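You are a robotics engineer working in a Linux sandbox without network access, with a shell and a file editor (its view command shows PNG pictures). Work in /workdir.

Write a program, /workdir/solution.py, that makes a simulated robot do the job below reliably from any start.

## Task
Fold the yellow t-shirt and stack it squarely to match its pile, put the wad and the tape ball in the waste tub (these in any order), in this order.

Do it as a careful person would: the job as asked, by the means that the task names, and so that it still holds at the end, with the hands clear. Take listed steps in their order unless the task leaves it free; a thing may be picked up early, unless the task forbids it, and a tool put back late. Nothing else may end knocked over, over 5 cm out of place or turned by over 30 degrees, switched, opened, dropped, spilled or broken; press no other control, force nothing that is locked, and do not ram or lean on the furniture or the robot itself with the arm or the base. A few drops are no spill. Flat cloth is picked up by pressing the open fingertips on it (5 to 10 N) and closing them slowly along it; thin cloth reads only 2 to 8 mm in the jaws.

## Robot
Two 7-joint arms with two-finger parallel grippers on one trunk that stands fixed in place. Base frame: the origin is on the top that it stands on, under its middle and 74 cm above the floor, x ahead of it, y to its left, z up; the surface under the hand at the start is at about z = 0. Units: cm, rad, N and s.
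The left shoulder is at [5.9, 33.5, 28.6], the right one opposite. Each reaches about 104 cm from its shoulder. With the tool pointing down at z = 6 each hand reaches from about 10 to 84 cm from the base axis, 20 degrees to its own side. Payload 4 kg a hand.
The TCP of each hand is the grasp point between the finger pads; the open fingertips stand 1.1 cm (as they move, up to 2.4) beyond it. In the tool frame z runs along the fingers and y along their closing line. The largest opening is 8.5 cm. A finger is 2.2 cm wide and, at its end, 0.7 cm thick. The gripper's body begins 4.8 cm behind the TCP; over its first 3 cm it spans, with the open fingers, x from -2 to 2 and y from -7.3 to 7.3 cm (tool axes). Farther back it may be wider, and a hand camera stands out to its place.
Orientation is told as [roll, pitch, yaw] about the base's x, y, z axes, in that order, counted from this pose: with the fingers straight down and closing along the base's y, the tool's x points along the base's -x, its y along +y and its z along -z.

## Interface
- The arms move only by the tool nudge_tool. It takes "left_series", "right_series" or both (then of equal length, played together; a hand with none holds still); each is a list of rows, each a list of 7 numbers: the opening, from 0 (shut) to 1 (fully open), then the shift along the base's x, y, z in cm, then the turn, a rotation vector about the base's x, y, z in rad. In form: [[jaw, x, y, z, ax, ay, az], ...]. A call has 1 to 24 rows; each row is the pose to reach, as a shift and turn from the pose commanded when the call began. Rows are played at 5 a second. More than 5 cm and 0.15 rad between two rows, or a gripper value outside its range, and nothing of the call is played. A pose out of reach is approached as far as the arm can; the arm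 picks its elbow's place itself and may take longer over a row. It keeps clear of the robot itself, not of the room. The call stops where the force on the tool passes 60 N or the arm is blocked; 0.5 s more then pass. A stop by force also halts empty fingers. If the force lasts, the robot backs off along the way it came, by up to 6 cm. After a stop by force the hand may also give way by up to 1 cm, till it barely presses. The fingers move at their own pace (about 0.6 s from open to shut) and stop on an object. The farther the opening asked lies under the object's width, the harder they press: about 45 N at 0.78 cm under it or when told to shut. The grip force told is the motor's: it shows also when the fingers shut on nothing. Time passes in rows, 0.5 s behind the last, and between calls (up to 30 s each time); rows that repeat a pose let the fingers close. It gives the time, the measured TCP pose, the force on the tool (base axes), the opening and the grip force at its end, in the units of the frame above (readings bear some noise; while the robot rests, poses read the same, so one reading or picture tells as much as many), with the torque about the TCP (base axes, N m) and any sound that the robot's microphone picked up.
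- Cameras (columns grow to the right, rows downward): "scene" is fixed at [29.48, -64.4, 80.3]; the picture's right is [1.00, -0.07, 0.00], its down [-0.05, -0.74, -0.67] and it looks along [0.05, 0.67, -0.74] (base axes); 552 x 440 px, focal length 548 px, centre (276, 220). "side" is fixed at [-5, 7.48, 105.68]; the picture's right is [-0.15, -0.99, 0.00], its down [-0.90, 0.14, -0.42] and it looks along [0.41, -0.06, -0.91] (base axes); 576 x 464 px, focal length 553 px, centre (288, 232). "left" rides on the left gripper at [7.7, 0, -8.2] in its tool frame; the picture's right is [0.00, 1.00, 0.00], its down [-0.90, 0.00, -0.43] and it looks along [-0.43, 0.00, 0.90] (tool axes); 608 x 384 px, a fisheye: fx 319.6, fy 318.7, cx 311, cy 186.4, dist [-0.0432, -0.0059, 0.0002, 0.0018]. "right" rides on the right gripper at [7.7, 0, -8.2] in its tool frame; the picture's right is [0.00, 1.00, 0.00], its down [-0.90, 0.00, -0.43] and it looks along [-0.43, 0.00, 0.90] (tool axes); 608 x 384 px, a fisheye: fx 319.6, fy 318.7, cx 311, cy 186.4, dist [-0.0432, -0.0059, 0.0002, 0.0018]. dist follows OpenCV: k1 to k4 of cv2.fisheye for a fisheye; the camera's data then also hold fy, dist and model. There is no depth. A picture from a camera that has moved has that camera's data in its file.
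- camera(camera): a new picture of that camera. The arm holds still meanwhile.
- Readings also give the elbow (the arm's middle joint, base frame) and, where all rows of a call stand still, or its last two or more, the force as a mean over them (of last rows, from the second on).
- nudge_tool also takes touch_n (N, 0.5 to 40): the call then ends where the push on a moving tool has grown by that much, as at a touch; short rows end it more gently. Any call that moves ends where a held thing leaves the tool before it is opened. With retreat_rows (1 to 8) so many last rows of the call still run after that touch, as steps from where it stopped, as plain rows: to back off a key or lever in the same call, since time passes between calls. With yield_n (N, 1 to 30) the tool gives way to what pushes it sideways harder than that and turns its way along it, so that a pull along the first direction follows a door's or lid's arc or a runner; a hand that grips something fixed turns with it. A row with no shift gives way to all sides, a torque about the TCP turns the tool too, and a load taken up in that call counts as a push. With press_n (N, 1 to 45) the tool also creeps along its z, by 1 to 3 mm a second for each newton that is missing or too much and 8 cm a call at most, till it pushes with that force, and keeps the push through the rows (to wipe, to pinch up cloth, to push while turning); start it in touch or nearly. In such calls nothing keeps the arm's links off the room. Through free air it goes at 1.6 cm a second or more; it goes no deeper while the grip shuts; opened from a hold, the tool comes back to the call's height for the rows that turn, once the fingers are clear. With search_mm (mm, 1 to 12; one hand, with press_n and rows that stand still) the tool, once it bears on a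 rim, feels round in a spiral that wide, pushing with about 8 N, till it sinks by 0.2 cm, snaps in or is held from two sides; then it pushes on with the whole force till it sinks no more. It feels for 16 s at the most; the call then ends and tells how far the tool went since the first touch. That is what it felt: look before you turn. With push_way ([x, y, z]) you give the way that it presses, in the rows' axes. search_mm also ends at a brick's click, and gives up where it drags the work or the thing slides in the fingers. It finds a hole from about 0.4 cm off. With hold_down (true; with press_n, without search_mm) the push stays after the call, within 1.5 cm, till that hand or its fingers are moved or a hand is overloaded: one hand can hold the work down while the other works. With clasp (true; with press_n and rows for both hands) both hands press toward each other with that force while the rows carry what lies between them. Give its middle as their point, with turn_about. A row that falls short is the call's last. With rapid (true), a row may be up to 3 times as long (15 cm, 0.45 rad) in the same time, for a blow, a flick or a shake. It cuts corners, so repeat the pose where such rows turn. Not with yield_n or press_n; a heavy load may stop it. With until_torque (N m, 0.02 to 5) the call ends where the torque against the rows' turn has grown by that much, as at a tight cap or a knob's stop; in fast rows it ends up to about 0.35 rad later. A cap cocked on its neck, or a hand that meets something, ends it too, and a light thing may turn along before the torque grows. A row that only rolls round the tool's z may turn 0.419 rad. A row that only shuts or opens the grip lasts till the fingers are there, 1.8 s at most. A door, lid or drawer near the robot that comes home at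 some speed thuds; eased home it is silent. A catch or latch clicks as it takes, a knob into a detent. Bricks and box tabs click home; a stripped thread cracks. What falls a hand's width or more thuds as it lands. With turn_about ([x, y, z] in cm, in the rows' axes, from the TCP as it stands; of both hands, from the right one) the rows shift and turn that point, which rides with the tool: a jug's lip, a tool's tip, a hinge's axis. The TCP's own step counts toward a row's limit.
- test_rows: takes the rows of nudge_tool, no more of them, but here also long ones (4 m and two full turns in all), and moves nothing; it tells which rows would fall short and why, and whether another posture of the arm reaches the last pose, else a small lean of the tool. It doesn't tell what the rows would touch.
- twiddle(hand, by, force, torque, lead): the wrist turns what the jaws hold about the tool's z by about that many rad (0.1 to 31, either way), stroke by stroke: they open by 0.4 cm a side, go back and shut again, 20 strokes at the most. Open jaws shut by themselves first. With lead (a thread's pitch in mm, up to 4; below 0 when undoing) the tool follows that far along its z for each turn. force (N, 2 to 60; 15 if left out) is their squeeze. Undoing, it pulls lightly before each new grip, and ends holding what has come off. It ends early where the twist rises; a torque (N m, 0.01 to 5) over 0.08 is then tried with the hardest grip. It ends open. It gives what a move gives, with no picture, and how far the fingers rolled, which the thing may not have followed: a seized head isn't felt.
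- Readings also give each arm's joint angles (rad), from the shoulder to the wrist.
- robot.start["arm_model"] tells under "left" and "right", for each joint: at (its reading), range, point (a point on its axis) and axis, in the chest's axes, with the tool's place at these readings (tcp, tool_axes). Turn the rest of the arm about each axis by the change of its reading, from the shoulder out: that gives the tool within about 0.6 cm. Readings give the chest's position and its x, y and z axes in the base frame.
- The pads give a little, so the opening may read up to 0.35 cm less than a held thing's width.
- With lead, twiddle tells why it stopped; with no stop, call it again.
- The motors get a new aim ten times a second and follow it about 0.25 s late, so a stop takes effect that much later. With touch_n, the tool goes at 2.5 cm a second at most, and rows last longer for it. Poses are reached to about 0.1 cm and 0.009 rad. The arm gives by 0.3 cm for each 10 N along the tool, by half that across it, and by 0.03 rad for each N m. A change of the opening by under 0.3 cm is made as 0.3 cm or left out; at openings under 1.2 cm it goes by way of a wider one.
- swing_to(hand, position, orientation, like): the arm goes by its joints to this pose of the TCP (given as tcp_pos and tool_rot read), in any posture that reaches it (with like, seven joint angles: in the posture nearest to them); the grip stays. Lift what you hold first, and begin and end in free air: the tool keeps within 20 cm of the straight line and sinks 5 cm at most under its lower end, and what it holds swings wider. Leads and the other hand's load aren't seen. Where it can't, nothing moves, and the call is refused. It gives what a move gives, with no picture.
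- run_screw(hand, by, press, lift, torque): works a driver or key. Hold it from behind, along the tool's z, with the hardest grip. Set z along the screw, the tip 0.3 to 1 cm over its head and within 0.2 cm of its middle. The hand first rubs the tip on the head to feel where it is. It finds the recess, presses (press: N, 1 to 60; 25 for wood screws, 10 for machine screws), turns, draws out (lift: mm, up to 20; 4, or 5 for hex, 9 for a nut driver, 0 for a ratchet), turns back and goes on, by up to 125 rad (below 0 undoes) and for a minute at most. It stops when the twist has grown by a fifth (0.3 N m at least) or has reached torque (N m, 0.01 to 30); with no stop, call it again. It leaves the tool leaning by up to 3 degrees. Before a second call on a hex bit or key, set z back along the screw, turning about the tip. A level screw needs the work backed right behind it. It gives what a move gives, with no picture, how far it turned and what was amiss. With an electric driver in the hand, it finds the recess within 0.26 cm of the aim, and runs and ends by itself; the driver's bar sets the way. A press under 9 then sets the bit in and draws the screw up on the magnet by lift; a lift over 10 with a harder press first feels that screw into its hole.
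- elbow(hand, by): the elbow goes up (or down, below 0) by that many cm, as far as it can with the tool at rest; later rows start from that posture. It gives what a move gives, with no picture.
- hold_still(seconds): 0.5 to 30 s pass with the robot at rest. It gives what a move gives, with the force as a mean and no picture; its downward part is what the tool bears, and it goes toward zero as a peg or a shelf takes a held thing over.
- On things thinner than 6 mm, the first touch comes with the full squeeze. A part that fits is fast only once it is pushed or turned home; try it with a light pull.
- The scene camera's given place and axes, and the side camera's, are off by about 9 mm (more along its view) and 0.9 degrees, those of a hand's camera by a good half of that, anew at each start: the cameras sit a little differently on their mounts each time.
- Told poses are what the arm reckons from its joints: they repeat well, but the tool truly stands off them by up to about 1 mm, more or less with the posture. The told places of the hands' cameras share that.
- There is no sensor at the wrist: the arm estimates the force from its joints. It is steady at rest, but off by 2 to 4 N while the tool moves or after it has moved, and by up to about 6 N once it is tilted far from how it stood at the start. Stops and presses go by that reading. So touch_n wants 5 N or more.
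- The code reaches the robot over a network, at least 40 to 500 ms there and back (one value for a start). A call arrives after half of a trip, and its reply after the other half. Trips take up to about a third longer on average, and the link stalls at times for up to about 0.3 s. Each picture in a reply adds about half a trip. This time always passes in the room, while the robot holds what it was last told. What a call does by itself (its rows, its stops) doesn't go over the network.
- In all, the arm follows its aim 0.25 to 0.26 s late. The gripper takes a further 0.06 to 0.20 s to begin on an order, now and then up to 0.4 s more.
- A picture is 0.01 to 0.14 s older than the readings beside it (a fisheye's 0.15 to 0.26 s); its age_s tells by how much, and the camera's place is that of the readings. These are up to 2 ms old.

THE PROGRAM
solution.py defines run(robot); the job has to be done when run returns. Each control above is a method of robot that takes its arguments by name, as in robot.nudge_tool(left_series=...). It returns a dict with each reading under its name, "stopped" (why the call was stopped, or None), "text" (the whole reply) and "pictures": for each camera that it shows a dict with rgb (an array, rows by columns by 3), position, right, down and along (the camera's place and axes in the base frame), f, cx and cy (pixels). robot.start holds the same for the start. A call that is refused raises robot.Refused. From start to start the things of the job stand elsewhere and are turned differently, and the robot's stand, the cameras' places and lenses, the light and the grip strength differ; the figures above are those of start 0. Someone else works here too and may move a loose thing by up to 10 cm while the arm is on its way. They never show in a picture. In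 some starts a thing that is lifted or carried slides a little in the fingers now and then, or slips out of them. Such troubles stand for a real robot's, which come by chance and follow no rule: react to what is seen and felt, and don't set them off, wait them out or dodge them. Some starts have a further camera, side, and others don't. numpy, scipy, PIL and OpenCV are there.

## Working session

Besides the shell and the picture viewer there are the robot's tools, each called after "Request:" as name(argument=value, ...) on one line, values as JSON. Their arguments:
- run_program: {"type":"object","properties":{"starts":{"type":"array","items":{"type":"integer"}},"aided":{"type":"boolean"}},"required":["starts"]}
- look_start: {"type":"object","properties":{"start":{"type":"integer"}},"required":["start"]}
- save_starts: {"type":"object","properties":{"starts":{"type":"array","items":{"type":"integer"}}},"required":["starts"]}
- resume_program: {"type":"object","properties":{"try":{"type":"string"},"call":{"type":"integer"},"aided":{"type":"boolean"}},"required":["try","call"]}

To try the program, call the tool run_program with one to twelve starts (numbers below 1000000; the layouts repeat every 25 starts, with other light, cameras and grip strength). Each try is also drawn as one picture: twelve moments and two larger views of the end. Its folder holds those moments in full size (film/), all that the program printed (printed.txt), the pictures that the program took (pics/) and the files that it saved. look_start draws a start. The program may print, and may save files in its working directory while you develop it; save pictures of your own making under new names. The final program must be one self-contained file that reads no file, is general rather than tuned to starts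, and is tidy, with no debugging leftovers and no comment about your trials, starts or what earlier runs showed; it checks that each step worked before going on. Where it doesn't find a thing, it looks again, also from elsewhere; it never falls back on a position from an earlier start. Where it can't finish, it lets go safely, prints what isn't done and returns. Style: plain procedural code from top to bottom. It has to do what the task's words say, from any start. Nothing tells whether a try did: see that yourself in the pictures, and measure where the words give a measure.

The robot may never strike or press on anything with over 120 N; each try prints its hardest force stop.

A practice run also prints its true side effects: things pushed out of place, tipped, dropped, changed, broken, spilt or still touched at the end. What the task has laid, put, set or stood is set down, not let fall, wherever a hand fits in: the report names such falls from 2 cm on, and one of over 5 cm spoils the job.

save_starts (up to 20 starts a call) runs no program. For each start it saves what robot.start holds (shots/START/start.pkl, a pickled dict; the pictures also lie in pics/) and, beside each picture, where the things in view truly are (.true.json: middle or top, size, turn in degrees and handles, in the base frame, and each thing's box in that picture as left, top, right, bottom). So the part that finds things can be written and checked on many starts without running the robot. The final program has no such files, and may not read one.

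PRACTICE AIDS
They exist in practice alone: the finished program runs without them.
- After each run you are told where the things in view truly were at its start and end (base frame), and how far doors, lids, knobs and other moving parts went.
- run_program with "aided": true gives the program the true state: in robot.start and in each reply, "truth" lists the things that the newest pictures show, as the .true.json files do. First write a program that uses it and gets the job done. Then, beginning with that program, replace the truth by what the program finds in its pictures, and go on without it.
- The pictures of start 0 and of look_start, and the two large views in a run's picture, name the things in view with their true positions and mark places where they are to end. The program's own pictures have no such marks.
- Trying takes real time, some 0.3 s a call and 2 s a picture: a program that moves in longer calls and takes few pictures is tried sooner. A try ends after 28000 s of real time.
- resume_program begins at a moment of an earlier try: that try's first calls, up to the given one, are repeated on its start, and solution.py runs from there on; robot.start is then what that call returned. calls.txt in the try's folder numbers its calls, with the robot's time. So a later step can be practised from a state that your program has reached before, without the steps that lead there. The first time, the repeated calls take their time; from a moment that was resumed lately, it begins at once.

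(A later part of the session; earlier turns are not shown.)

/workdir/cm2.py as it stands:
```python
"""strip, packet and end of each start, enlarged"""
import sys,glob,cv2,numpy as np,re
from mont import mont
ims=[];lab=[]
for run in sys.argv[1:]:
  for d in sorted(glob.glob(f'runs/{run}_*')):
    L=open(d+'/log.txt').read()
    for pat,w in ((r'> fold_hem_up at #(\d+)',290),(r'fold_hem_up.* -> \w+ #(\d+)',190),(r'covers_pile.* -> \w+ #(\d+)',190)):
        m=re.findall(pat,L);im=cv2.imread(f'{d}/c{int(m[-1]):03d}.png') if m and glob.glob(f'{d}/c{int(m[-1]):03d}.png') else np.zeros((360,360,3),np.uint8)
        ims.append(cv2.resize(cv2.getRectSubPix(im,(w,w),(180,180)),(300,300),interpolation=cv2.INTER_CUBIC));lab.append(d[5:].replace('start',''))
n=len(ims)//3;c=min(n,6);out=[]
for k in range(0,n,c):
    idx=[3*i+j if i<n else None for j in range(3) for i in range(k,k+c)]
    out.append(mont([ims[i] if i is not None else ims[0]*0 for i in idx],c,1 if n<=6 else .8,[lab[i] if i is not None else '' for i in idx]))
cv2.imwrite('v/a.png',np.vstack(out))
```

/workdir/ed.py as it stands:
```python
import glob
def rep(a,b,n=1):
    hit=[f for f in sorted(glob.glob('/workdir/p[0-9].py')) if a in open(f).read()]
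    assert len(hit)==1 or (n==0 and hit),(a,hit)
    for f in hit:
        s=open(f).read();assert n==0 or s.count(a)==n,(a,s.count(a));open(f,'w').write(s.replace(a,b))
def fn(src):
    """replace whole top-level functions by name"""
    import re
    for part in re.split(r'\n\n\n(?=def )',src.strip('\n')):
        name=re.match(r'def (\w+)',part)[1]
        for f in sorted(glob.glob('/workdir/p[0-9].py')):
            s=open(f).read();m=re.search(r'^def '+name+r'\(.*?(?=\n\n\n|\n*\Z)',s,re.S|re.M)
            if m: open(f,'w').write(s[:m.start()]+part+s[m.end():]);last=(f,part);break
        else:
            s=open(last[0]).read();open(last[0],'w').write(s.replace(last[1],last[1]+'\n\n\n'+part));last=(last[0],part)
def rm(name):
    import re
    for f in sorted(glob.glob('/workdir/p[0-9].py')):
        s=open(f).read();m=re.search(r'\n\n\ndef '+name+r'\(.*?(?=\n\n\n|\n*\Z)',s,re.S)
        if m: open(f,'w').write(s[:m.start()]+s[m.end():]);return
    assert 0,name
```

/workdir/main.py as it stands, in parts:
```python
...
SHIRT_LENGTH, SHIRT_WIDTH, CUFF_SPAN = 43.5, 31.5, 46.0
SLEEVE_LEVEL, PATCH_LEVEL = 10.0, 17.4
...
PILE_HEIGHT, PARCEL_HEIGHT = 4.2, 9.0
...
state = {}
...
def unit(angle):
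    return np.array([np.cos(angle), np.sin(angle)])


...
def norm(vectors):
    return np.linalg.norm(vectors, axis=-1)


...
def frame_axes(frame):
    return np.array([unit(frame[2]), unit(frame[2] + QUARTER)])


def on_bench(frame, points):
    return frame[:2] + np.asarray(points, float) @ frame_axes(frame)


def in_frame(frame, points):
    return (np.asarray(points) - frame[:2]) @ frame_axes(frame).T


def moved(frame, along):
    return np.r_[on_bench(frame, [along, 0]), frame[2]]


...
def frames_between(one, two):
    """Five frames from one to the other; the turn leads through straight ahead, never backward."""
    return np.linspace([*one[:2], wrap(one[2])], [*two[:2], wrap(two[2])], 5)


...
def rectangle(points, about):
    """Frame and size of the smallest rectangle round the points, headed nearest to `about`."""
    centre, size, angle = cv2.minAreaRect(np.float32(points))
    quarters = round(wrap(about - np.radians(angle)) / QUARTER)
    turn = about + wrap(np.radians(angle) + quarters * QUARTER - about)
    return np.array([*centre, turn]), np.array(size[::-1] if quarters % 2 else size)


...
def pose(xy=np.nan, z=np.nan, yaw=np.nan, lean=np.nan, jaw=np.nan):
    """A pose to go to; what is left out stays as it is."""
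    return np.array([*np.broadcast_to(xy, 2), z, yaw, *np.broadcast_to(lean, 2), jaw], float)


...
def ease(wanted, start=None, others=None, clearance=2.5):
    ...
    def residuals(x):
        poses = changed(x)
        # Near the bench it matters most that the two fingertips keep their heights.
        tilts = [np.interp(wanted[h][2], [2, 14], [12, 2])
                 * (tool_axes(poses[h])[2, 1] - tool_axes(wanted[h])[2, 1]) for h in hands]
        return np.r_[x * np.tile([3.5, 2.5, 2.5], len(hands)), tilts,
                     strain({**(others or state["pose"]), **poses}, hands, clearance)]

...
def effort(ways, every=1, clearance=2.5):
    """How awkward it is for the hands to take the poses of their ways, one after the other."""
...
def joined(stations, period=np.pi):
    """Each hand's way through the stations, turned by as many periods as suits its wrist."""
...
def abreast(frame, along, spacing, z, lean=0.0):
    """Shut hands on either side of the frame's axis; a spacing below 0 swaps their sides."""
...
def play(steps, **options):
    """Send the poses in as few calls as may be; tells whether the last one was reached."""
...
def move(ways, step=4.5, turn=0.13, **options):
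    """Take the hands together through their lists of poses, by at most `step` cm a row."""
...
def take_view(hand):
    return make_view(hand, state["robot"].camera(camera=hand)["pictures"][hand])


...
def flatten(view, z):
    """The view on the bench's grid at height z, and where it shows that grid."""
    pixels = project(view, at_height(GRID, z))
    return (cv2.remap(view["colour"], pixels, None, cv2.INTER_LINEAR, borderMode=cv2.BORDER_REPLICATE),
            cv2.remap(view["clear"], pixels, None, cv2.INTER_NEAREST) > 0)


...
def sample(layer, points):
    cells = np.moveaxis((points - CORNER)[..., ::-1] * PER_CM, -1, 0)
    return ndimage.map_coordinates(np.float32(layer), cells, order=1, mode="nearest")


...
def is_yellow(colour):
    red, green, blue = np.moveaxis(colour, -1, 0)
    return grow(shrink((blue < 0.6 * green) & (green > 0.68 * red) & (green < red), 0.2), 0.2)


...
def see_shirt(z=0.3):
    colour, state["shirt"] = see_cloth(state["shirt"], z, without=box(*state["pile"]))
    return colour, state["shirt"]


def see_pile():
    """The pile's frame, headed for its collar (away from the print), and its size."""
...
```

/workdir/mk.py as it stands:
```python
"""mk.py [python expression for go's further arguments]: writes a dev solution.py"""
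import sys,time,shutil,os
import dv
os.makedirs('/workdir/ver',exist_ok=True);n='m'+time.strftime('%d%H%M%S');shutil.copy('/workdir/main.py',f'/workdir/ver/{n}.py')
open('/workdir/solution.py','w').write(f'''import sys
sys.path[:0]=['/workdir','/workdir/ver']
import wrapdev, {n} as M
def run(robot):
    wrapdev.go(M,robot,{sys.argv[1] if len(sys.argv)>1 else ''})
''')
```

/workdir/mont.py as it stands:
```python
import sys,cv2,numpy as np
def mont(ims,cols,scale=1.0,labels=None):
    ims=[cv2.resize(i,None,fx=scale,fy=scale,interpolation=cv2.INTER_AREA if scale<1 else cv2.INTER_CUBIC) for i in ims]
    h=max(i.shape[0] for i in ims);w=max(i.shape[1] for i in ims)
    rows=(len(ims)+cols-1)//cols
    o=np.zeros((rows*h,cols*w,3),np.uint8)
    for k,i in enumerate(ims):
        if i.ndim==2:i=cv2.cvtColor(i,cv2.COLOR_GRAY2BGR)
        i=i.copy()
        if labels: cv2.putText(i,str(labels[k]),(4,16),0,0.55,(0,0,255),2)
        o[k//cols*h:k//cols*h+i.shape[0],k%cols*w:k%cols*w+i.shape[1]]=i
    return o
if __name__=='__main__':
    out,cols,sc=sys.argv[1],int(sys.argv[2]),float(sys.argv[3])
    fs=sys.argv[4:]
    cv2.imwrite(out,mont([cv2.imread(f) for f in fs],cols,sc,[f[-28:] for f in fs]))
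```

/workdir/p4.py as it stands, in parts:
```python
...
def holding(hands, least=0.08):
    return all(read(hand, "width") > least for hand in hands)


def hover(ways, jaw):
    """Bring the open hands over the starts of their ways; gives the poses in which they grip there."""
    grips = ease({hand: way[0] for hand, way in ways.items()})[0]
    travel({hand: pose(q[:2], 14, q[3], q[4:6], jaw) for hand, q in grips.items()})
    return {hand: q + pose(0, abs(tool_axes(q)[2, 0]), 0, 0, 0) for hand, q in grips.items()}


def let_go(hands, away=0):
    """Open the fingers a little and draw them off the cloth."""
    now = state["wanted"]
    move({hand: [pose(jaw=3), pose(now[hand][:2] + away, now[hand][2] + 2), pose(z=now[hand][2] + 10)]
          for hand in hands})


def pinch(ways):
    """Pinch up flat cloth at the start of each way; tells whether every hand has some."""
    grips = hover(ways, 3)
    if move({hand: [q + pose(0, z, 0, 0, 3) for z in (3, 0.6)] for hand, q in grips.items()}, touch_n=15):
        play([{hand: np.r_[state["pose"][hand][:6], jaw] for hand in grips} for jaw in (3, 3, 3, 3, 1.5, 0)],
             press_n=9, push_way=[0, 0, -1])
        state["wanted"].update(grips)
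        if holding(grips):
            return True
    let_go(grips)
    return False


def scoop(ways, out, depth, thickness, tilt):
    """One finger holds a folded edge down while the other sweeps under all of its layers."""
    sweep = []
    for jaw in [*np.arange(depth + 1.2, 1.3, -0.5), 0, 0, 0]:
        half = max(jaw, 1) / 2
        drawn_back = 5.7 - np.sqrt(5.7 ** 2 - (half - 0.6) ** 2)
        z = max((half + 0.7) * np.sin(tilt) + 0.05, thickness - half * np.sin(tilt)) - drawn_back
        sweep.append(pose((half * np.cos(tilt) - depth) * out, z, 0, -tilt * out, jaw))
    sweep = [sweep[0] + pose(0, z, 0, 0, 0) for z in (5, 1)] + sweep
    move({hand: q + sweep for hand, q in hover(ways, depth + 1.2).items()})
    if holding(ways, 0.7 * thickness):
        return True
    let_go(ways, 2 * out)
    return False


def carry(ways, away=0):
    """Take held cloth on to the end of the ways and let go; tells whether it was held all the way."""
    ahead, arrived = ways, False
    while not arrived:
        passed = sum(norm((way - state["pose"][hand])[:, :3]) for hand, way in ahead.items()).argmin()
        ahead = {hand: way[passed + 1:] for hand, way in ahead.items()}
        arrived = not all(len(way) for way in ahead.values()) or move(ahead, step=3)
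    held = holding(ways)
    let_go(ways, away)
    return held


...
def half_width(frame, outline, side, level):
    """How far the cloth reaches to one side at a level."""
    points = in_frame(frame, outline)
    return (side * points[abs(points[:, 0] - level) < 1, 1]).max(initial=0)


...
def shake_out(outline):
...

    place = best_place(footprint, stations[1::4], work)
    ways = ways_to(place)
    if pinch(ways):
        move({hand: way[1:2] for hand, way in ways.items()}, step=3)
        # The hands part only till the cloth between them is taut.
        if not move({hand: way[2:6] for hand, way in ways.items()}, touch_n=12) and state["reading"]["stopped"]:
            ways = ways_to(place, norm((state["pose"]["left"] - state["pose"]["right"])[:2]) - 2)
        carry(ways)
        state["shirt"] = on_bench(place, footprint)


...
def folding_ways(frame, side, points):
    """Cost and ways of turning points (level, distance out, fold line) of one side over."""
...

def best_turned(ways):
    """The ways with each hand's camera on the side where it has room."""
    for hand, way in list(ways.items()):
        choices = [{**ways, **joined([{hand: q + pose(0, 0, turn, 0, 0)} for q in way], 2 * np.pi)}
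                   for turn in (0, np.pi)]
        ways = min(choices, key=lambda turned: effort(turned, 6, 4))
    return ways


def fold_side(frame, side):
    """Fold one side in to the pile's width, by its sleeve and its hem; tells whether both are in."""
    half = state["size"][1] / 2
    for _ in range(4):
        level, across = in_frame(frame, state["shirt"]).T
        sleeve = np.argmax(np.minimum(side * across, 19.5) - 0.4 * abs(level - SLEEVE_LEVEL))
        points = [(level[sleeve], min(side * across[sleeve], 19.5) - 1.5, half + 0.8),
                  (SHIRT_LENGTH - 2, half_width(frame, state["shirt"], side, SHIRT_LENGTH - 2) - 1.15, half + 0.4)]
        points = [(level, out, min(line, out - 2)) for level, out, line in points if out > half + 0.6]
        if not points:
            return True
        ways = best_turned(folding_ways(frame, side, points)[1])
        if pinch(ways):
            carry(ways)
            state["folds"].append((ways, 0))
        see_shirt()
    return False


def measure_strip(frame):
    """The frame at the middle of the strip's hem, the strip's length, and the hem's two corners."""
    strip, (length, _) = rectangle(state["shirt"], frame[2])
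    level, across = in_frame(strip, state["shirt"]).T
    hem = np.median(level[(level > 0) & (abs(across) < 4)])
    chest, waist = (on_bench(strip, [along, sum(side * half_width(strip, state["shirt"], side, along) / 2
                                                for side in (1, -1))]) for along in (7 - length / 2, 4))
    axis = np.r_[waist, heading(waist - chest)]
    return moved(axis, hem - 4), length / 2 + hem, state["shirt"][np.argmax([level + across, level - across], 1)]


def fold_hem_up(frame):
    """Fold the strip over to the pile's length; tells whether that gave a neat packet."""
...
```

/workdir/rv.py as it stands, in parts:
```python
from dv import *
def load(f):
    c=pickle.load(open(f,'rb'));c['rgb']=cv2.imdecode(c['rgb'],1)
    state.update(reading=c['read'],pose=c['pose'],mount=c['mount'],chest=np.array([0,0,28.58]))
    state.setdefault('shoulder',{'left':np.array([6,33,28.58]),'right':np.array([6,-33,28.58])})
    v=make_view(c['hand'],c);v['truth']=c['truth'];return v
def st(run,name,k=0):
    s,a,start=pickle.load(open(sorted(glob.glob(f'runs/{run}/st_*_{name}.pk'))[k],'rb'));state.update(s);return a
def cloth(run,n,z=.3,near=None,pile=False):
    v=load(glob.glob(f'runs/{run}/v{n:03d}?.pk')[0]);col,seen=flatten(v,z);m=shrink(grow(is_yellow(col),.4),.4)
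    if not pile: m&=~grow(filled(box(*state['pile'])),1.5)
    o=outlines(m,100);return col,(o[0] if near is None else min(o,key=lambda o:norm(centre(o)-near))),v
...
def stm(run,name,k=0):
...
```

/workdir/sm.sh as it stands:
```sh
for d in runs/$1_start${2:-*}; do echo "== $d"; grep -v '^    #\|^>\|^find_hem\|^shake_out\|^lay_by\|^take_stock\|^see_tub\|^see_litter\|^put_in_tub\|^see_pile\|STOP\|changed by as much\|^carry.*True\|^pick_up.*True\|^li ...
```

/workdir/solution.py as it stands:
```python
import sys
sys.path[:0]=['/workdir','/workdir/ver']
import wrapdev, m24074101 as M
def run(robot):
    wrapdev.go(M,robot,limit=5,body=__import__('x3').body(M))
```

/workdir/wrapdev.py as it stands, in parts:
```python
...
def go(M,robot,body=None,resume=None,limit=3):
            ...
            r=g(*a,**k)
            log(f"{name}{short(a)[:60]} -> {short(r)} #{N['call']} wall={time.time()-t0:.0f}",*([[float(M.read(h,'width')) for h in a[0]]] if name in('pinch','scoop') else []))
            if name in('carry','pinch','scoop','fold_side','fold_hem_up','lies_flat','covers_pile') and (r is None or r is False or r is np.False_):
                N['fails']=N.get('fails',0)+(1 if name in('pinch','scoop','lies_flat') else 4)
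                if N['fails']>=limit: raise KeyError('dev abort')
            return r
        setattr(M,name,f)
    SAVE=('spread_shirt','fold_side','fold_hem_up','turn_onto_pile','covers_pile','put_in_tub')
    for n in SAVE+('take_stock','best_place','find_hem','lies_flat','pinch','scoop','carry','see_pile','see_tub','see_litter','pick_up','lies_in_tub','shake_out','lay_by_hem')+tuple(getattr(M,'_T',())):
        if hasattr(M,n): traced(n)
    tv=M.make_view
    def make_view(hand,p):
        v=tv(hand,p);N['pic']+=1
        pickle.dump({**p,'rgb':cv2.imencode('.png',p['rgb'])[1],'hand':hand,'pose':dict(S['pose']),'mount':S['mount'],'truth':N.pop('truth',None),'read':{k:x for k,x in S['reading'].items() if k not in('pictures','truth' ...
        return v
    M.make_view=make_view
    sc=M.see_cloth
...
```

```bash
cd /workdir && mkdir -p bak/r034 && cp p?.py bak/r034/ && python - <<'E'
from ed import *
fn('''
def carry(ways):
    """Take held cloth on to the end of the ways; tells whether it is still held there."""
    ahead, arrived = ways, False
    while not arrived:
        passed = sum(norm((way - state["pose"][hand])[:, :3]) for hand, way in ahead.items()).argmin()
        ahead = {hand: way[passed + 1:] for hand, way in ahead.items()}
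        arrived = not all(len(way) for way in ahead.values()) or move(ahead, step=3)
    return holding(ways)
''')
rep('''        carry(ways)
        state["shirt"] = on''','''        carry(ways)
        let_go(ways)
        state["shirt"] = on''',2)
rep('''            carry(ways)
            state["folds"].append((ways, 0.8))''','''            carry(ways)
            let_go(ways)
            state["folds"].append((ways, 0.8))''')
fn('''
def best_turned(ways):
    """The ways with each hand's camera on the side where it has room."""
    for hand, way in list(ways.items()):
        choices = [{**ways, **joined([{hand: q + pose(0, 0, turn, 0, 0)} for q in way], 2 * np.pi)}
                   for turn in (0, np.pi)]
        ways = min(choices, key=lambda turned: effort(turned, 6, 4))
    return ways


def draw_in(hands, frame, side, half):
    """Pull the held flap on till its fold, as each hand's camera sees it, is `half` from the middle."""
    for _ in range(3):
        pulls = {}
        for hand in hands:
            level = in_frame(frame, state["pose"][hand][:2])[0]
            outside = np.dstack(np.meshgrid(np.arange(level - 3, level + 1, 0.5),
                                            side * np.arange(half, half + 3, 0.1)))
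            colour, seen = flatten(take_view(hand), 0.8)
            pulls[hand] = 0.16 * sample(is_yellow(colour) & seen, on_bench(frame, outside)).sum(0).max()
        if max(pulls.values()) < 0.6:
            break
        move({hand: [pose(state["wanted"][hand][:2] - pull * side * frame_axes(frame)[1])]
              for hand, pull in pulls.items()}, step=1)


def fold_side(frame, side):
    """Fold one side in to the pile's width, by its sleeve and its hem; tells whether both are in."""
    half = state["size"][1] / 2
    for _ in range(4):
        level, across = in_frame(frame, state["shirt"]).T
        sleeve = np.argmax(np.minimum(side * across, 19.5) - 0.4 * abs(level - SLEEVE_LEVEL))
        points = [(level[sleeve], min(side * across[sleeve], 19.5) - 1.5, half + 2.3),
                  (SHIRT_LENGTH - 2, half_width(frame, state["shirt"], side, SHIRT_LENGTH - 2) - 1.15, half + 0.8)]
        points = [(level, out, min(line, out - 2)) for level, out, line in points if out > half + 0.6]
        if not points:
            return True
        ways = best_turned(folding_ways(frame, side, points)[1])
        if pinch(ways):
            if carry(ways):
                draw_in(ways, frame, side, half)
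            state["folds"].append(({hand: np.r_[way, [state["wanted"][hand]]] for hand, way in ways.items()}, 0))
            let_go(ways)
        see_shirt()
    return False


def turn_onto_pile(frame):
    """Lift the packet by its fold and lay it face up on the pile; tells whether it got there."""
    pile = see_pile()[0]
    for _ in range(3):
        packet, (length, width) = rectangle(see_shirt(0.8)[1], frame[2])
        hang = length - 2.8
        lifted, over = moved(packet, length / 2 - 16), moved(pile, length / 2)
        stations = [(lifted, 16, 0), (lifted, 10, 12), (lifted, 3, 21)]
        stations += [(frame, 3, hang + 9) for frame in frames_between(lifted, over)]
        # The loose ends are drawn up over the pile's edge, so that none of them turns under.
        stations += [(over, along, z) for along, z in ((3, hang + 2.5), (-4, hang + 1.5), (7 - hang, 15),
                                                       (3 - hang, 10), (-hang, PILE_HEIGHT + 1.3))]
        ways = joined([abreast(frame, along, width - 4.6, z, 0.15) for frame, along, z in stations], 2 * np.pi)
        if scoop(ways, unit(packet[2]), 3.2, 0.8, 0.35):
            break
    else:
        return False
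    carry({hand: way[:8] for hand, way in ways.items()})
    # The packet has to stop swinging before it lands.
    state["reading"] = state["robot"].hold_still(seconds=3)
    if not holding(ways):
        carry({hand: way[7::-1] + pose(0, 1, 0, 0, 0) for hand, way in ways.items()})
        let_go(ways)
        return False
    carry({hand: way[7:] for hand, way in ways.items()})
    let_go(ways, -1.5 * unit(pile[2]))
    state["folds"].append((ways, PILE_HEIGHT + 0.6))
    return True
''')
E
sed -i "s/'shake_out','lay_by_hem')/'shake_out','lay_by_hem','draw_in','unfold')/" wrapdev.py
python mk.py "limit=5,body=__import__('x3').body(M)"; cat fk.sh; grep -n "def \|M\.[a-z_]* *=" fake.py | head -40
```

```text
export OMP_NUM_THREADS=1 OPENBLAS_NUM_THREADS=1
python -c 'import dv'; export NOBUILD=1; echo "$@" | tr ' ' '\n' | xargs -P2 -I{} sh -c 'python fake.py {} > /tmp/fk{}.txt 2>&1'; for n in "$@"; do grep -v cpu /tmp/fk$n.txt | sed "s/'//g; s/array//g"; done
4:def truth(s):
14:    def __init__(s,n):
16:    def note(s,k,v):
24:    def nudge_tool(s,**k):
37:    def upd(s,h): s.r[h+'_joint angles']=s.j[h];s.r[h+'_elbow']=chain(h,s.j[h])[0][3]
38:    def elbow(s,hand,by): return s.swing_to(hand,upright_joints(hand,state['pose'][hand]),s.r[hand+'_tcp_pos'],s.r[hand+'_tool_rot'])
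39:    def swing_to(s,hand,like,position,orientation):
48:def sim(n,verbose=False):
55:    def stock(v): state.update(tub=tub,pile=pile,shirt=ring(heap,12),walls=W,parcels=W[1:2]-[0,0,11],size=pile[1],bench=bare,room=(ndimage.distance_transform_edt(bare)-ndimage.distance_transform_edt(~bare))/PER_CM,**{k:c(k) for k in LITTER});return True
56:    M.take_stock=stock;M.take_view=lambda h:r.__dict__.update(cam=h);M.make_view=lambda *a:None
57:    def look(e):
61:    M.best_place=lambda *a:(F.append(bp(*a)),F[-1])[1]
62:    def stage(t):
65:    def see(e,z,without=None):
67:    M.see_cloth=see
70:        cf=CUFF(T,turn);M.square_corners=lambda o,l:[(0,p,np.zeros((2,2))) for p in cf]
77:        PP=[-8,1,-6];M.blue_patches=lambda c,o:[box(np.r_[on_bench(pile[0],[PP.pop(0),0]),pile[0][2]],np.array([3,10]))]
80:        M.fit_litter=lambda k,*a:c(k);M.fit_tub=lambda *v:tub;M.lies_in_tub=lambda k:see_tub() and True
84:def CUFF(T,turn):
```

Request:
run_program(starts=[38,19,21,22,23,24], aided=true)

```text
start 38: the program ran to its end; ended at 508 s after 118 calls; force stops 0; side effects: none; picture: runs/035_start38/film.png
truly, at the start (base frame, cm): yellow t-shirt middle [9.3, -12.2, 3.2], its own corners (two of the hem, then the upper outer ends) [[3.4, -6.9, 0.1], [9.1, -11.5, 0.1], [5.7, -22.7, 0.1], [11.0, -2.9, 0.1]], the middle of its top edge [13.5, -19.8, 0.5], 21% lying open; wad middle [42.3, 15.0, 1.8], turned -69.0 degrees; waste tub top [57.1, 38.7, 0.4], turned -135.0 degrees; tape ball middle [48.6, 0.7, 1.7], turned 28.0 degrees; folded yellow t-shirt middle [31.0, 33.1, 3.1], turned -138.0 degrees; folded yellow t-shirt middle [30.9, 33.2, 1.0], turned -141.0 degrees; returned parcel middle [38.6, -28.7, 3.8], turned -134.0 degrees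; returned parcel middle [58.4, -8.9, 3.0], turned -136.0 degrees; waste tub middle [57.1, 38.7, 3.0], turned -135.0 degrees
truly, at the end (base frame, cm): yellow t-shirt middle [31.5, 33.8, 5.2], its own corners (two of the hem, then the upper outer ends) [[43.8, 33.2, 0.4], [30.7, 22.9, 4.9], [27.9, 28.3, 5.6], [36.0, 38.1, 5.1]], the middle of its top edge [40.6, 25.9, 4.0], 32% lying open; wad middle [42.3, 15.0, 1.8], turned -69.0 degrees; waste tub top [57.1, 38.7, 0.4], turned -135.0 degrees; tape ball middle [48.6, 0.7, 1.7], turned 28.0 degrees; returned parcel middle [38.6, -28.7, 3.8], turned -134.0 degrees; returned parcel middle [58.4, -8.9, 3.0], turned -136.0 degrees; folded yellow t-shirt middle [31.0, 33.1, 3.1], turned -138.0 degrees; folded yellow t-shirt middle [30.9, 33.2, 1.0], turned -141.0 degrees; returned parcel middle [19.5, -47.8, 2.8], turned -133.0 degrees
          ^^^^^^^^^^^^^^^^^^^^^^^^^^^
KeyError: 'dev abort'

start 19: the program ran to its end; ended at 403 s after 110 calls; force stops 0; side effects: none; picture: runs/035_start19/film.png
truly, at the start (base frame, cm): yellow t-shirt middle [42.4, -27.9, 3.2], its own corners (two of the hem, then the upper outer ends) [[34.6, -28.6, 0.1], [41.8, -27.5, 0.1], [47.8, -37.6, 0.1], [36.7, -20.4, 0.1]], the middle of its top edge [50.9, -29.8, 0.5], 21% lying open; wad middle [58.3, 23.2, 1.8], turned -110.0 degrees; waste tub top [38.0, 42.7, 0.4], turned -90.0 degrees; tape ball middle [49.2, 22.8, 1.7], turned 156.0 degrees; folded yellow t-shirt middle [30.0, 19.3, 3.1], turned -108.0 degrees; folded yellow t-shirt middle [29.9, 19.9, 1.0], turned -111.0 degrees; waste tub middle [38.0, 42.7, 3.0], turned -90.0 degrees; returned parcel middle [72.6, 37.0, 5.0], turned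 -88.0 degrees; returned parcel middle [72.6, 10.0, 3.0], turned -91.0 degrees
truly, at the end (base frame, cm): yellow t-shirt middle [29.4, 19.4, 5.5], its own corners (two of the hem, then the upper outer ends) [[38.2, 22.9, 4.8], [33.5, 11.1, 5.0], [29.8, 8.5, 4.8], [35.7, 23.5, 5.8]], the middle of its top edge [40.9, 14.6, 4.0], 32% lying open; wad middle [58.3, 23.2, 1.8], turned -110.0 degrees; waste tub top [38.0, 42.7, 0.4], turned -90.0 degrees; tape ball middle [49.2, 22.8, 1.7], turned 156.0 degrees; returned parcel middle [72.6, -45.0, 2.8], turned -88.0 degrees; returned parcel middle [72.6, -18.0, 3.8], turned -89.0 degrees; folded yellow t-shirt middle [30.0, 19.3, 3.1], turned -108.0 degrees; green shorts middle [30.0, -64.2, 4.0], its own corners (two of the hem, then the upper outer ends) [[35.7, -82.6, 3.3], [37.3, -80.8, 4.2], [45.3, -69.5, 3.3], [45.3, -70.5, 4.3]], the middle of its top edge [46.1, -51.5, 4.9], 33% lying open; folded yellow t-shirt middle [29.9, 19.9, 1.0], turned -111.0 degrees; folded green shorts middle [32.4, -66.9, 2.4], turned -89.0 degrees; folded green shorts middle [30.4, -67.2, 0.8], turned -91.0 degrees

start 21: the program ran to its end; ended at 335 s after 89 calls; force stops 0; side effects: none; picture: runs/035_start21/film.png
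truly, at the start (base frame, cm): yellow t-shirt middle [45.1, -29.0, 3.2], its own corners (two of the hem, then the upper outer ends) [[37.2, -29.7, 0.1], [44.4, -28.6, 0.1], [50.3, -38.7, 0.1], [39.3, -21.5, 0.1]], the middle of its top edge [53.5, -30.9, 0.5], 20% lying open; wad middle [46.1, 10.0, 1.8], turned 180.0 degrees; waste tub top [38.0, 42.7, 0.4], turned -90.0 degrees; tape ball middle [56.4, 10.9, 1.7], turned 174.0 degrees; folded yellow t-shirt middle [26.8, 18.5, 3.1], turned -111.0 degrees; folded yellow t-shirt middle [26.6, 19.3, 1.0], turned -114.0 degrees; waste tub middle [38.0, 42.7, 3.0], turned -90.0 degrees; returned parcel middle [72.6, 10.0, 3.0], turned -91.0 degrees; returned parcel middle [72.6, 37.0, 5.0], turned -88.0 degrees; returned parcel middle [72.6, -18.0, 3.8], turned -89.0 degrees
truly, at the end (base frame, cm): yellow t-shirt middle [25.9, -9.9, 1.5], its own corners (two of the hem, then the upper outer ends) [[21.1, -0.1, 1.0], [16.3, -8.3, 2.0], [17.2, -13.9, 1.1], [26.2, -6.9, 1.3]], the middle of its top edge [16.2, -4.9, 1.9], 28% lying open; wad middle [46.1, 10.0, 1.8], turned 180.0 degrees; waste tub top [38.0, 42.7, 0.4], turned -90.0 degrees; tape ball middle [56.4, 10.9, 1.7], turned 174.0 degrees; waste tub middle [38.0, 42.7, 3.0], turned -90.0 degrees; folded yellow t-shirt middle [26.8, 18.5, 3.1], turned -111.0 degrees; folded yellow t-shirt middle [26.6, 19.3, 1.0], turned -114.0 degrees; returned parcel middle [72.6, 37.0, 5.0], turned -88.0 degrees; returned parcel middle [72.6, 10.0, 3.0], turned -91.0 degrees
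          ^^^^^^^^^^^^^^^^^^^^^^^^^^^
KeyError: 'dev abort'

start 22: the program ran to its end; ended at 426 s after 106 calls; force stops 0; side effects: none; picture: runs/035_start22/film.png
truly, at the start (base frame, cm): yellow t-shirt middle [34.4, -18.8, 3.2], its own corners (two of the hem, then the upper outer ends) [[26.5, -19.2, 0.1], [33.7, -18.4, 0.1], [39.3, -28.7, 0.1], [28.9, -11.1, 0.1]], the middle of its top edge [42.8, -21.0, 0.5], 21% lying open; wad middle [56.3, 22.1, 1.8], turned 22.0 degrees; waste tub top [38.0, 52.7, 0.4], turned -90.0 degrees; tape ball middle [60.2, 34.3, 1.7], turned -128.0 degrees; folded yellow t-shirt middle [28.7, 33.0, 3.1], turned -83.0 degrees; folded yellow t-shirt middle [28.7, 33.8, 1.0], turned -85.0 degrees; waste tub middle [38.0, 52.7, 3.0], turned -90.0 degrees; returned parcel middle [72.6, -8.0, 3.8], turned -89.0 degrees; returned parcel middle [72.6, 47.0, 5.0], turned -88.0 degrees; returned parcel middle [72.6, 20.0, 3.0], turned -91.0 degrees
truly, at the end (base frame, cm): yellow t-shirt middle [28.0, 33.0, 5.4], its own corners (two of the hem, then the upper outer ends) [[34.9, 41.3, 5.4], [37.2, 27.6, 4.7], [34.7, 22.7, 4.6], [26.8, 38.8, 5.8]], the middle of its top edge [39.6, 36.8, 4.3], 31% lying open; wad middle [56.3, 22.1, 1.8], turned 22.0 degrees; waste tub top [38.0, 52.7, 0.4], turned -90.0 degrees; tape ball middle [60.2, 34.3, 1.7], turned -128.0 degrees; green shorts middle [30.0, -54.2, 4.0], its own corners (two of the hem, then the upper outer ends) [[35.7, -72.6, 3.3], [37.3, -70.8, 4.2], [45.3, -59.5, 3.3], [45.3, -60.5, 4.3]], the middle of its top edge [46.1, -41.5, 4.9], 33% lying open; folded green shorts middle [32.4, -56.9, 2.4], turned -89.0 degrees; folded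 green shorts middle [30.4, -57.2, 0.8], turned -91.0 degrees; returned parcel middle [72.6, -35.0, 2.8], turned -88.0 degrees; folded yellow t-shirt middle [28.7, 33.0, 3.1], turned -83.0 degrees; folded yellow t-shirt middle [28.7, 33.8, 1.0], turned -85.0 degrees; returned parcel middle [72.6, -8.0, 3.8], turned -89.0 degrees; returned parcel middle [72.6, -62.0, 5.5], turned -91.0 degrees
          ^^^^^^^^^^^^^^^^^^^^^^^^^^^
KeyError: 'dev abort'

start 23: the program ran to its end; ended at 483 s after 113 calls; force stops 0; side effects: none; picture: runs/035_start23/film.png
truly, at the start (base frame, cm): yellow t-shirt middle [41.8, -28.4, 3.2], its own corners (two of the hem, then the upper outer ends) [[33.9, -28.9, 0.1], [41.1, -28.0, 0.1], [46.8, -38.2, 0.1], [36.3, -20.7, 0.1]], the middle of its top edge [50.2, -30.6, 0.5], 20% lying open; wad middle [48.8, 28.2, 1.8], turned -17.0 degrees; waste tub top [38.0, 42.7, 0.4], turned -90.0 degrees; tape ball middle [52.8, 17.6, 1.7], turned 91.0 degrees; folded yellow t-shirt middle [26.4, 18.4, 3.1], turned -82.0 degrees; folded yellow t-shirt middle [26.4, 19.2, 1.0], turned -85.0 degrees; waste tub middle [38.0, 42.7, 3.0], turned -90.0 degrees; returned parcel middle [72.6, -18.0, 3.8], turned -89.0 degrees; returned parcel middle [72.6, 10.0, 3.0], turned -91.0 degrees; returned parcel middle [72.6, 37.0, 5.0], turned -88.0 degrees
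truly, at the end (base frame, cm): yellow t-shirt middle [26.2, 18.8, 5.4], its own corners (two of the hem, then the upper outer ends) [[34.6, 25.1, 4.9], [36.1, 13.1, 4.8], [27.8, 10.7, 5.6], [30.3, 28.7, 5.4]], the middle of its top edge [37.8, 20.0, 4.2], 32% lying open; wad middle [48.8, 28.2, 1.8], turned -17.0 degrees; waste tub top [38.0, 42.7, 0.4], turned -90.0 degrees; tape ball middle [52.8, 17.6, 1.7], turned 91.0 degrees; returned parcel middle [72.6, -45.0, 2.8], turned -88.0 degrees; returned parcel middle [72.6, -18.0, 3.8], turned -89.0 degrees; folded yellow t-shirt middle [26.4, 18.4, 3.1], turned -82.0 degrees; green shorts middle [30.0, -64.2, 4.0], its own corners (two of the hem, then the upper outer ends) [[35.7, -82.6, 3.3], [37.3, -80.8, 4.2], [45.3, -69.5, 3.3], [45.3, -70.5, 4.3]], the middle of its top edge [46.1, -51.5, 4.9], 33% lying open; folded yellow t-shirt middle [26.4, 19.2, 1.0], turned -85.0 degrees; folded green shorts middle [32.4, -66.9, 2.4], turned -89.0 degrees; folded green shorts middle [30.4, -67.2, 0.8], turned -91.0 degrees; waste tub middle [38.0, 42.7, 3.0], turned -90.0 degrees

start 24: the program ran to its end; ended at 433 s after 109 calls; force stops 0; side effects: none; picture: runs/035_start24/film.png
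truly, at the start (base frame, cm): yellow t-shirt middle [43.1, -29.3, 3.2], its own corners (two of the hem, then the upper outer ends) [[35.2, -29.6, 0.1], [42.4, -28.9, 0.1], [47.9, -39.3, 0.1], [37.8, -21.5, 0.1]], the middle of its top edge [51.4, -31.7, 0.5], 20% lying open; wad middle [48.5, 4.1, 1.8], turned 116.0 degrees; waste tub top [38.0, 42.7, 0.4], turned -90.0 degrees; tape ball middle [53.2, 26.6, 1.7], turned -16.0 degrees; folded yellow t-shirt middle [27.9, 20.5, 3.1], turned -113.0 degrees; folded yellow t-shirt middle [27.7, 21.4, 1.0], turned -116.0 degrees; waste tub middle [38.0, 42.7, 3.0], turned -90.0 degrees; returned parcel middle [72.6, 10.0, 3.0], turned -91.0 degrees; returned parcel middle [72.6, 37.0, 5.0], turned -88.0 degrees
truly, at the end (base frame, cm): yellow t-shirt middle [27.5, 20.6, 5.5], its own corners (two of the hem, then the upper outer ends) [[36.5, 21.3, 4.9], [33.0, 13.3, 5.2], [26.7, 15.5, 5.2], [36.5, 24.3, 5.5]], the middle of its top edge [38.1, 14.6, 3.9], 31% lying open; wad middle [48.5, 4.1, 1.8], turned 116.0 degrees; waste tub top [38.0, 42.7, 0.4], turned -90.0 degrees; tape ball middle [53.2, 26.6, 1.7], turned -16.0 degrees; returned parcel middle [72.6, -45.0, 2.8], turned -88.0 degrees; returned parcel middle [72.6, -18.0, 3.8], turned -89.0 degrees; folded yellow t-shirt middle [27.9, 20.5, 3.1], turned -113.0 degrees; green shorts middle [30.0, -64.2, 4.0], its own corners (two of the hem, then the upper outer ends) [[35.7, -82.6, 3.3], [37.3, -80.8, 4.2], [45.3, -69.5, 3.3], [45.3, -70.5, 4.3]], the middle of its top edge [46.1, -51.5, 4.9], 33% lying open; folded yellow t-shirt middle [27.7, 21.4, 1.0], turned -116.0 degrees; folded green shorts middle [32.4, -66.9, 2.4], turned -89.0 degrees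; folded green shorts middle [30.4, -67.2, 0.8], turned -91.0 degrees
```

```bash
cd /workdir; bash sm.sh 035; python t27.py 035 | sed 's/  */ /g; s/\[ /[/g; s/ \]/]/g'; rm v/a.png; python cm2.py 035
```

```text
== runs/035_start19
unfold None #8;best_place [ 13.08 -28.99 0.22] #11;pinch True #16 [0.56, 0.48];lies_flat False #27;best_place [14. 0. -0.7] #27;pinch True #32 [0.4, 0.28];lies_flat True #44;spread_shirt [14.06 -0.42 -0.68] #44;pinch True #49 [0.56, 0.6];draw_in None #55;fold_side True #61;pinch True #66 [0.52, 0.4];draw_in None #72;fold_side True #78;pinch True #83 [0.6, 0.64];fold_hem_up True #89;scoop<5> -> True #100 [0.76, 0.72];turn_onto_pile True #105;covers_pile True #110;END wall 1202;
== runs/035_start21
unfold None #9;best_place [ 13.15 -28. 0.23] #12;pinch True #17 [0.24, 0.32];lies_flat False #27;best_place [14.92 -0.49 -0.73] #27;pinch True #32 [0.44, 0.56];lies_flat True #44;spread_shirt [14.32 -1.35 -0.69] #44;pinch True #49 [0.28, 0.32];draw_in None #55;fold_side True #61;pinch True #66 [0.6, 0.32];draw_in None #72;fold_side True #78;pinch True #83 [0.56, 0.68];fold_hem_up False #89;KeyError: 'dev abort';;END wall 1025;
== runs/035_start22
unfold None #9;best_place [13.99 -2.08 -0.01] #12;pinch True #17 [0.38, 0.48];lies_flat False #27;best_place [12.11 1.15 -0.2 ] #27;pinch True #32 [0.64, 0.35];lies_flat True #41;spread_shirt [11.75 -0.07 -0.18] #41;pinch True #46 [0.45, 0.45];draw_in None #52;fold_side True #58;pinch True #63 [0.48, 0.58];draw_in None #69;fold_side True #75;pinch True #80 [0.45, 0.61];fold_hem_up True #86;scoop<5> -> True #97 [0.77, 0.77];turn_onto_pile True #102;covers_pile False #106;KeyError: 'dev abort';;END wall 1265;
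== runs/035_start23
unfold None #9;best_place [ 12.48 -28.2 0.21] #12;pinch True #17 [0.6, 0.52];lies_flat False #27;best_place [14.73 -0.52 -0.61] #27;pinch True #32 [0.4, 0.56];lies_flat True #48;spread_shirt [14.96 -1.11 -0.61] #48;pinch True #53 [0.4, 0.28];draw_in None #59;fold_side True #65;pinch True #70 [0.48, 0.6];draw_in None #76;fold_side True #82;pinch True #87 [0.4, 0.52];fold_hem_up True #93;scoop<5> -> True #104 [0.76, 0.8];turn_onto_pile True #109;covers_pile True #113;END wall 1368;
== runs/035_start24
unfold None #9;best_place [ 12.98 -29.2 0.21] #12;pinch True #17 [0.64, 0.41];lies_flat False #27;best_place [15.58 -0.51 -0.67] #27;pinch True #32 [0.72, 0.29];lies_flat True #44;spread_shirt [16.18 0.11 -0.68] #44;pinch True #49 [0.52, 0.64];draw_in None #55;fold_side True #61;pinch True #66 [0.67, 0.52];draw_in None #72;fold_side True #78;pinch True #83 [0.67, 0.72];fold_hem_up True #89;scoop<5> -> True #100 [0.84, 0.75];turn_onto_pile True #105;covers_pile True #109;END wall 1257;
== runs/035_start38
unfold None #8;best_place [33. 22. -1.92] #11;pinch True #16 [0.24, 0.56];lies_flat False #27;best_place [35. 16. -2.09] #27;pinch True #33 [0.59, 0.48];lies_flat True #44;spread_shirt [33.81 16.88 -2.06] #44;pinch True #49 [0.36, 0.44];draw_in None #55;fold_side True #61;pinch True #68 [0.65, 0.56];draw_in None #74;fold_side True #81;pinch True #88 [0.44, 0.48];fold_hem_up True #96;scoop<5> -> True #109 [0.71, 0.77];turn_onto_pile True #114;covers_pile False #118;KeyError: 'dev abort';;END wall 1410;
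35 19 pile err [-0.3 0.2] -0.1 [21.8 17.9] | before neck [-21.1 -1.6] c [-10.5 0.] | after neck [20.7 -1.3] c [8.3 -0.3] | true [-10.6 -8.4 10.1 -10.7 10.3 9.8 -10.1 9.8] [11.8 -1.1] 7.5
35 22 pile err [-0.1 0.2] 0.9 [21.9 18.] | before neck [-21.3 0.1] c [-10.2 0.2] | after neck [19.9 2.1] c [7.9 -0.1] | true [-10.1 -9.4 10.9 -9.2 9.6 10.3 -10.8 9.3] [11.3 2.4] 8.0
35 23 pile err [-0.3 0.2] -0.1 [21.9 18.] | before neck [-20.7 -0.9] c [-10.3 -0.2] | after neck [20. -0.2] c [8.3 0.2] | true [-10.2 -9.3 9.6 -10.7 10.1 10.8 -9.6 10.2] [11.5 -0.] 7.7
35 24 pile err [-0.2 0.1] -0.1 [22.1 18.2] | before neck [-21.3 -0.5] c [-10.6 -0.1] | after neck [20.3 -1.5] c [8.2 -0.2] | true [-10.7 -9. 9.7 -10.8 10.9 9.3 -9.6 10.] [11.7 -1.4] 7.5
35 38 pile err [-0.2 0.1] 0.3 [21.9 18.] | before neck [-21. 1.5] c [-10.3 0.3] | after neck [20.5 2.1] c [8.5 0.7] | true [-9.2 -9.3 11.5 -7.5 8.5 12.4 -9.7 9.5] [11.8 2.3] 7.7
```

View /workdir/v/a.png

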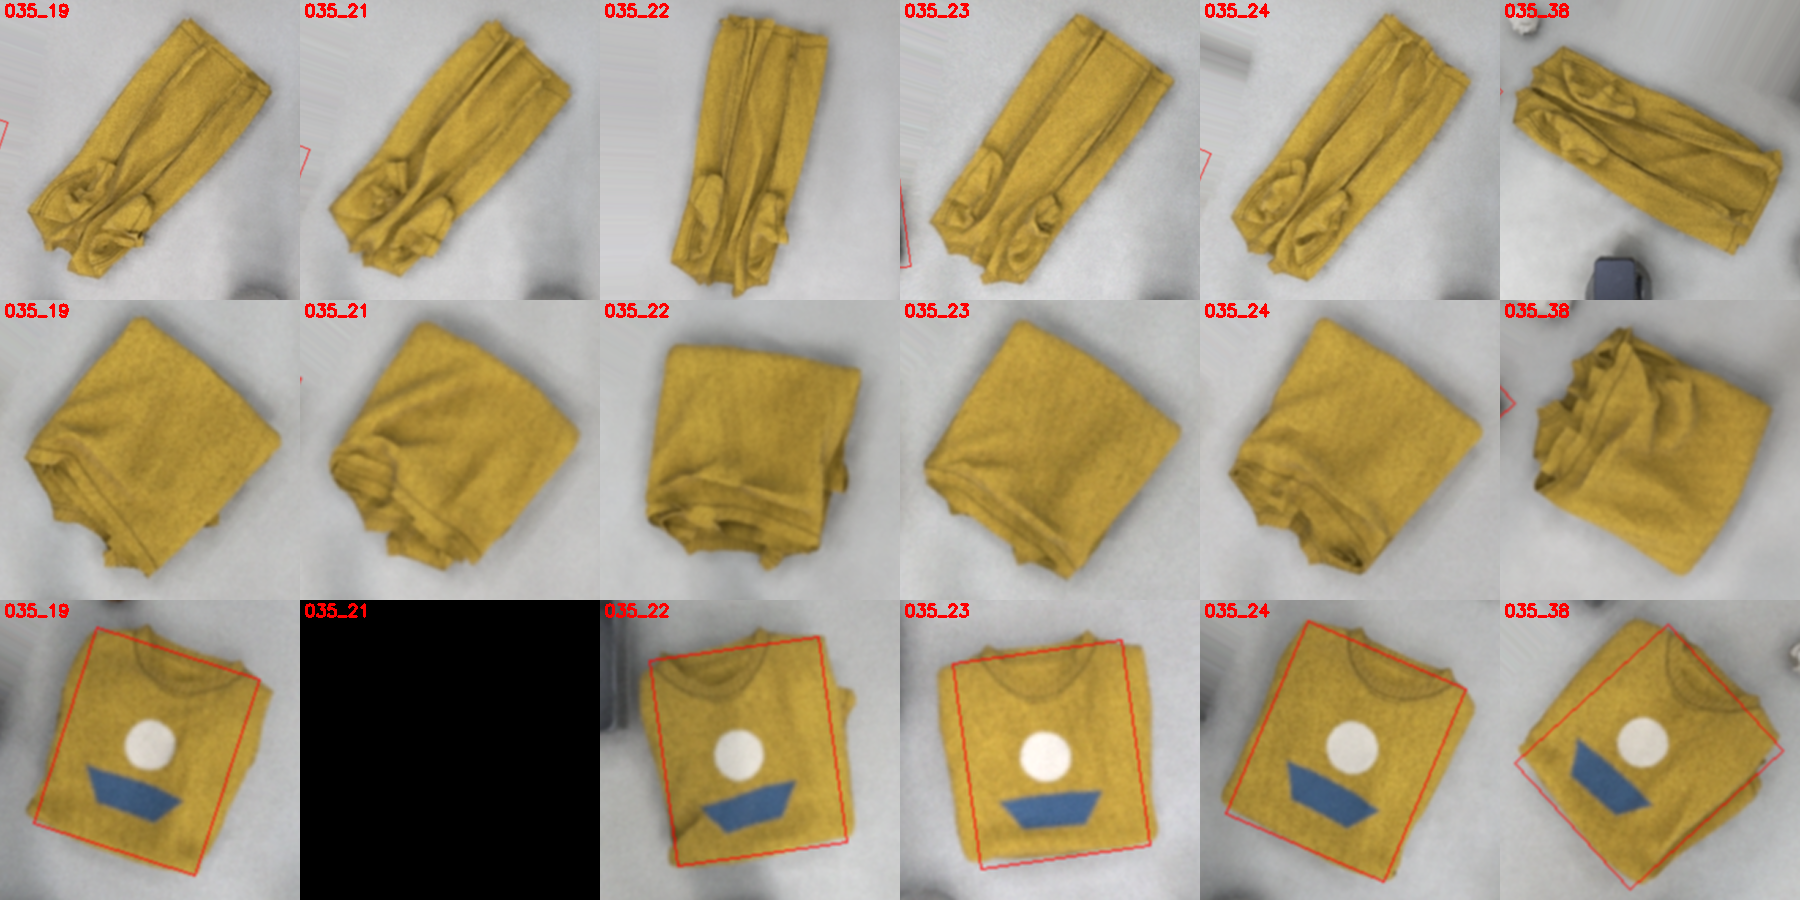

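```bash
cd /workdir && python - <<'E'
from ed import *
rm('draw_in')
fn('''
def pinch(ways):
    """Pinch up flat cloth at the start of each way; tells whether every hand has some."""
    if rub(ways, [pose(0, 0, 0, 0, -1.5), pose(0, 0, 0, 0, -3)]) and holding(ways):
        return True
    let_go(ways)
    return False


def best_turned(ways):
    """The ways with each hand's camera on the side where it has room."""
    for hand, way in list(ways.items()):
        choices = [{**ways, **joined([{hand: q + pose(0, 0, turn, 0, 0)} for q in way], 2 * np.pi)}
                   for turn in (0, np.pi)]
        ways = min(choices, key=lambda turned: effort(turned, 6, 4))
    return ways


def make_room(ways, shift):
    """Slide an edge inward where the hand does not fit over it; the way then draws it out again."""
    for hand, way in list(ways.items()):
        longer = np.vstack([way[0] + [pose(shift, 0, 0, 0, 0), pose(0, 1, 0, 0, 0)], way[1:]])
        if effort({**ways, hand: longer[:1]}) < effort({**ways, hand: way[:1]}) - 0.8:
            rub({hand: longer}, [pose(share * shift, 0, 0, 0, 0) for share in np.linspace(0, 1, 8)])
            ways = {**ways, hand: longer, **{other: ways[other][[0, 0, *range(7)]] for other in ways if other != hand}}
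    return ways


def fold_side(frame, side):
    """Fold one side in to the pile's width, by its sleeve and its hem; tells whether both are in."""
    half = state["size"][1] / 2
    for _ in range(4):
        level, across = in_frame(frame, state["shirt"]).T
        sleeve = np.argmax(np.minimum(side * across, 19.5) - 0.4 * abs(level - SLEEVE_LEVEL))
        points = [(level[sleeve], min(side * across[sleeve], 19.5) - 1.5, half + 0.8),
                  (SHIRT_LENGTH - 2, half_width(frame, state["shirt"], side, SHIRT_LENGTH - 2) - 1.15, half + 0.4)]
        points = [(level, out, min(line, out - 2)) for level, out, line in points if out > half + 0.6]
        if not points:
            return True
        ways = make_room(best_turned(folding_ways(frame, side, points)[1]), -4 * side * frame_axes(frame)[1])
        if pinch(ways):
            carry(ways)
            let_go(ways)
            state["folds"].append((ways, 0))
        see_shirt()
    return False
''')
rep('''def pinch(ways):''','''def rub(ways, changes):
    """Press the open fingertips on the cloth at the start of each way, and move them on it."""
    grips = hover(ways, 3)
    if not move({hand: [q + pose(0, z, 0, 0, 3) for z in (3, 0.6)] for hand, q in grips.items()}, touch_n=15):
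        return False
    play([{hand: state["pose"][hand] + change for hand in grips} for change in [0] * 4 + changes],
         press_n=9, push_way=[0, 0, -1])
    state["wanted"].update({hand: q + pose(0, 0, 0, 0, 3) + changes[-1] for hand, q in grips.items()})
    return True


def pinch(ways):''')
rep("np.interp(wanted[h][2], [2, 14], [12, 2])","np.interp(wanted[h][2], [0.7, 1, 14], [12, 4, 2])")
E
cat > x6.py <<'E'
import cv2
def body(M,start=0):
    def f(frame,side=1):
        p=M.rub;n=[0]
        def rub(w,c):
            r=p(w,c)
            if len(c)>2:
                M.let_go(w)
                for h in w: cv2.imwrite(f'e{n[0]}.png',M.state['robot'].camera(camera=h)['pictures'][h]['rgb'][...,::-1]);n[0]+=1
            return r
        M.rub=rub
        all(g() for g in [lambda:M.fold_side(frame,1),lambda:M.fold_side(frame,-1),lambda:M.fold_hem_up(frame),lambda:M.turn_onto_pile(frame),M.covers_pile][start:])
    return f
E
python mk.py "resume=('035_start38',44),limit=5,body=__import__('x6').body(M)"
```

```text
(no output)
```

Request:
resume_program(try="035_start38", call=44, aided=true)

```text
start 38: the program ran to its end; ended at 297 s after 11 calls; force stops 0; side effects: returned tee is still touched; picture: runs/036_start38/film.png
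truly, at the start (base frame, cm): yellow t-shirt middle [9.3, -12.2, 3.2], its own corners (two of the hem, then the upper outer ends) [[3.4, -6.9, 0.1], [9.1, -11.5, 0.1], [5.7, -22.7, 0.1], [11.0, -2.9, 0.1]], the middle of its top edge [13.5, -19.8, 0.5], 21% lying open; wad middle [42.3, 15.0, 1.8], turned -69.0 degrees; waste tub top [57.1, 38.7, 0.4], turned -135.0 degrees; tape ball middle [48.6, 0.7, 1.7], turned 28.0 degrees; folded yellow t-shirt middle [31.0, 33.1, 3.1], turned -138.0 degrees; folded yellow t-shirt middle [30.9, 33.2, 1.0], turned -141.0 degrees; returned parcel middle [38.6, -28.7, 3.8], turned -134.0 degrees; returned parcel middle [58.4, -8.9, 3.0], turned -136.0 degrees; waste tub middle [57.1, 38.7, 3.0], turned -135.0 degrees
truly, at the end (base frame, cm): yellow t-shirt middle [23.0, -2.7, 0.5], its own corners (two of the hem, then the upper outer ends) [[23.0, -28.4, 0.5], [-0.4, -14.3, 0.2], [13.5, 11.8, 0.9], [41.8, -6.4, 0.1]], the middle of its top edge [33.0, 14.1, 0.5], 87% lying open; wad middle [42.3, 15.0, 1.8], turned -69.0 degrees; waste tub top [57.1, 38.7, 0.4], turned -135.0 degrees; tape ball middle [48.6, 0.7, 1.7], turned 28.0 degrees; returned parcel middle [38.6, -28.7, 3.8], turned -134.0 degrees; returned parcel middle [58.4, -8.9, 3.0], turned -136.0 degrees; returned parcel middle [19.5, -47.8, 2.8], turned -133.0 degrees; returned parcel middle [77.5, 10.2, 5.0], turned -133.0 degrees; folded yellow t-shirt middle [31.0, 33.1, 3.1], turned -138.0 degrees; folded yellow t-shirt middle [30.9, 33.2, 1.0], turned -141.0 degrees; waste tub middle [57.1, 38.7, 3.0], turned -135.0 degrees
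ands could not be broadcast together with shapes (9,) (8,)
```

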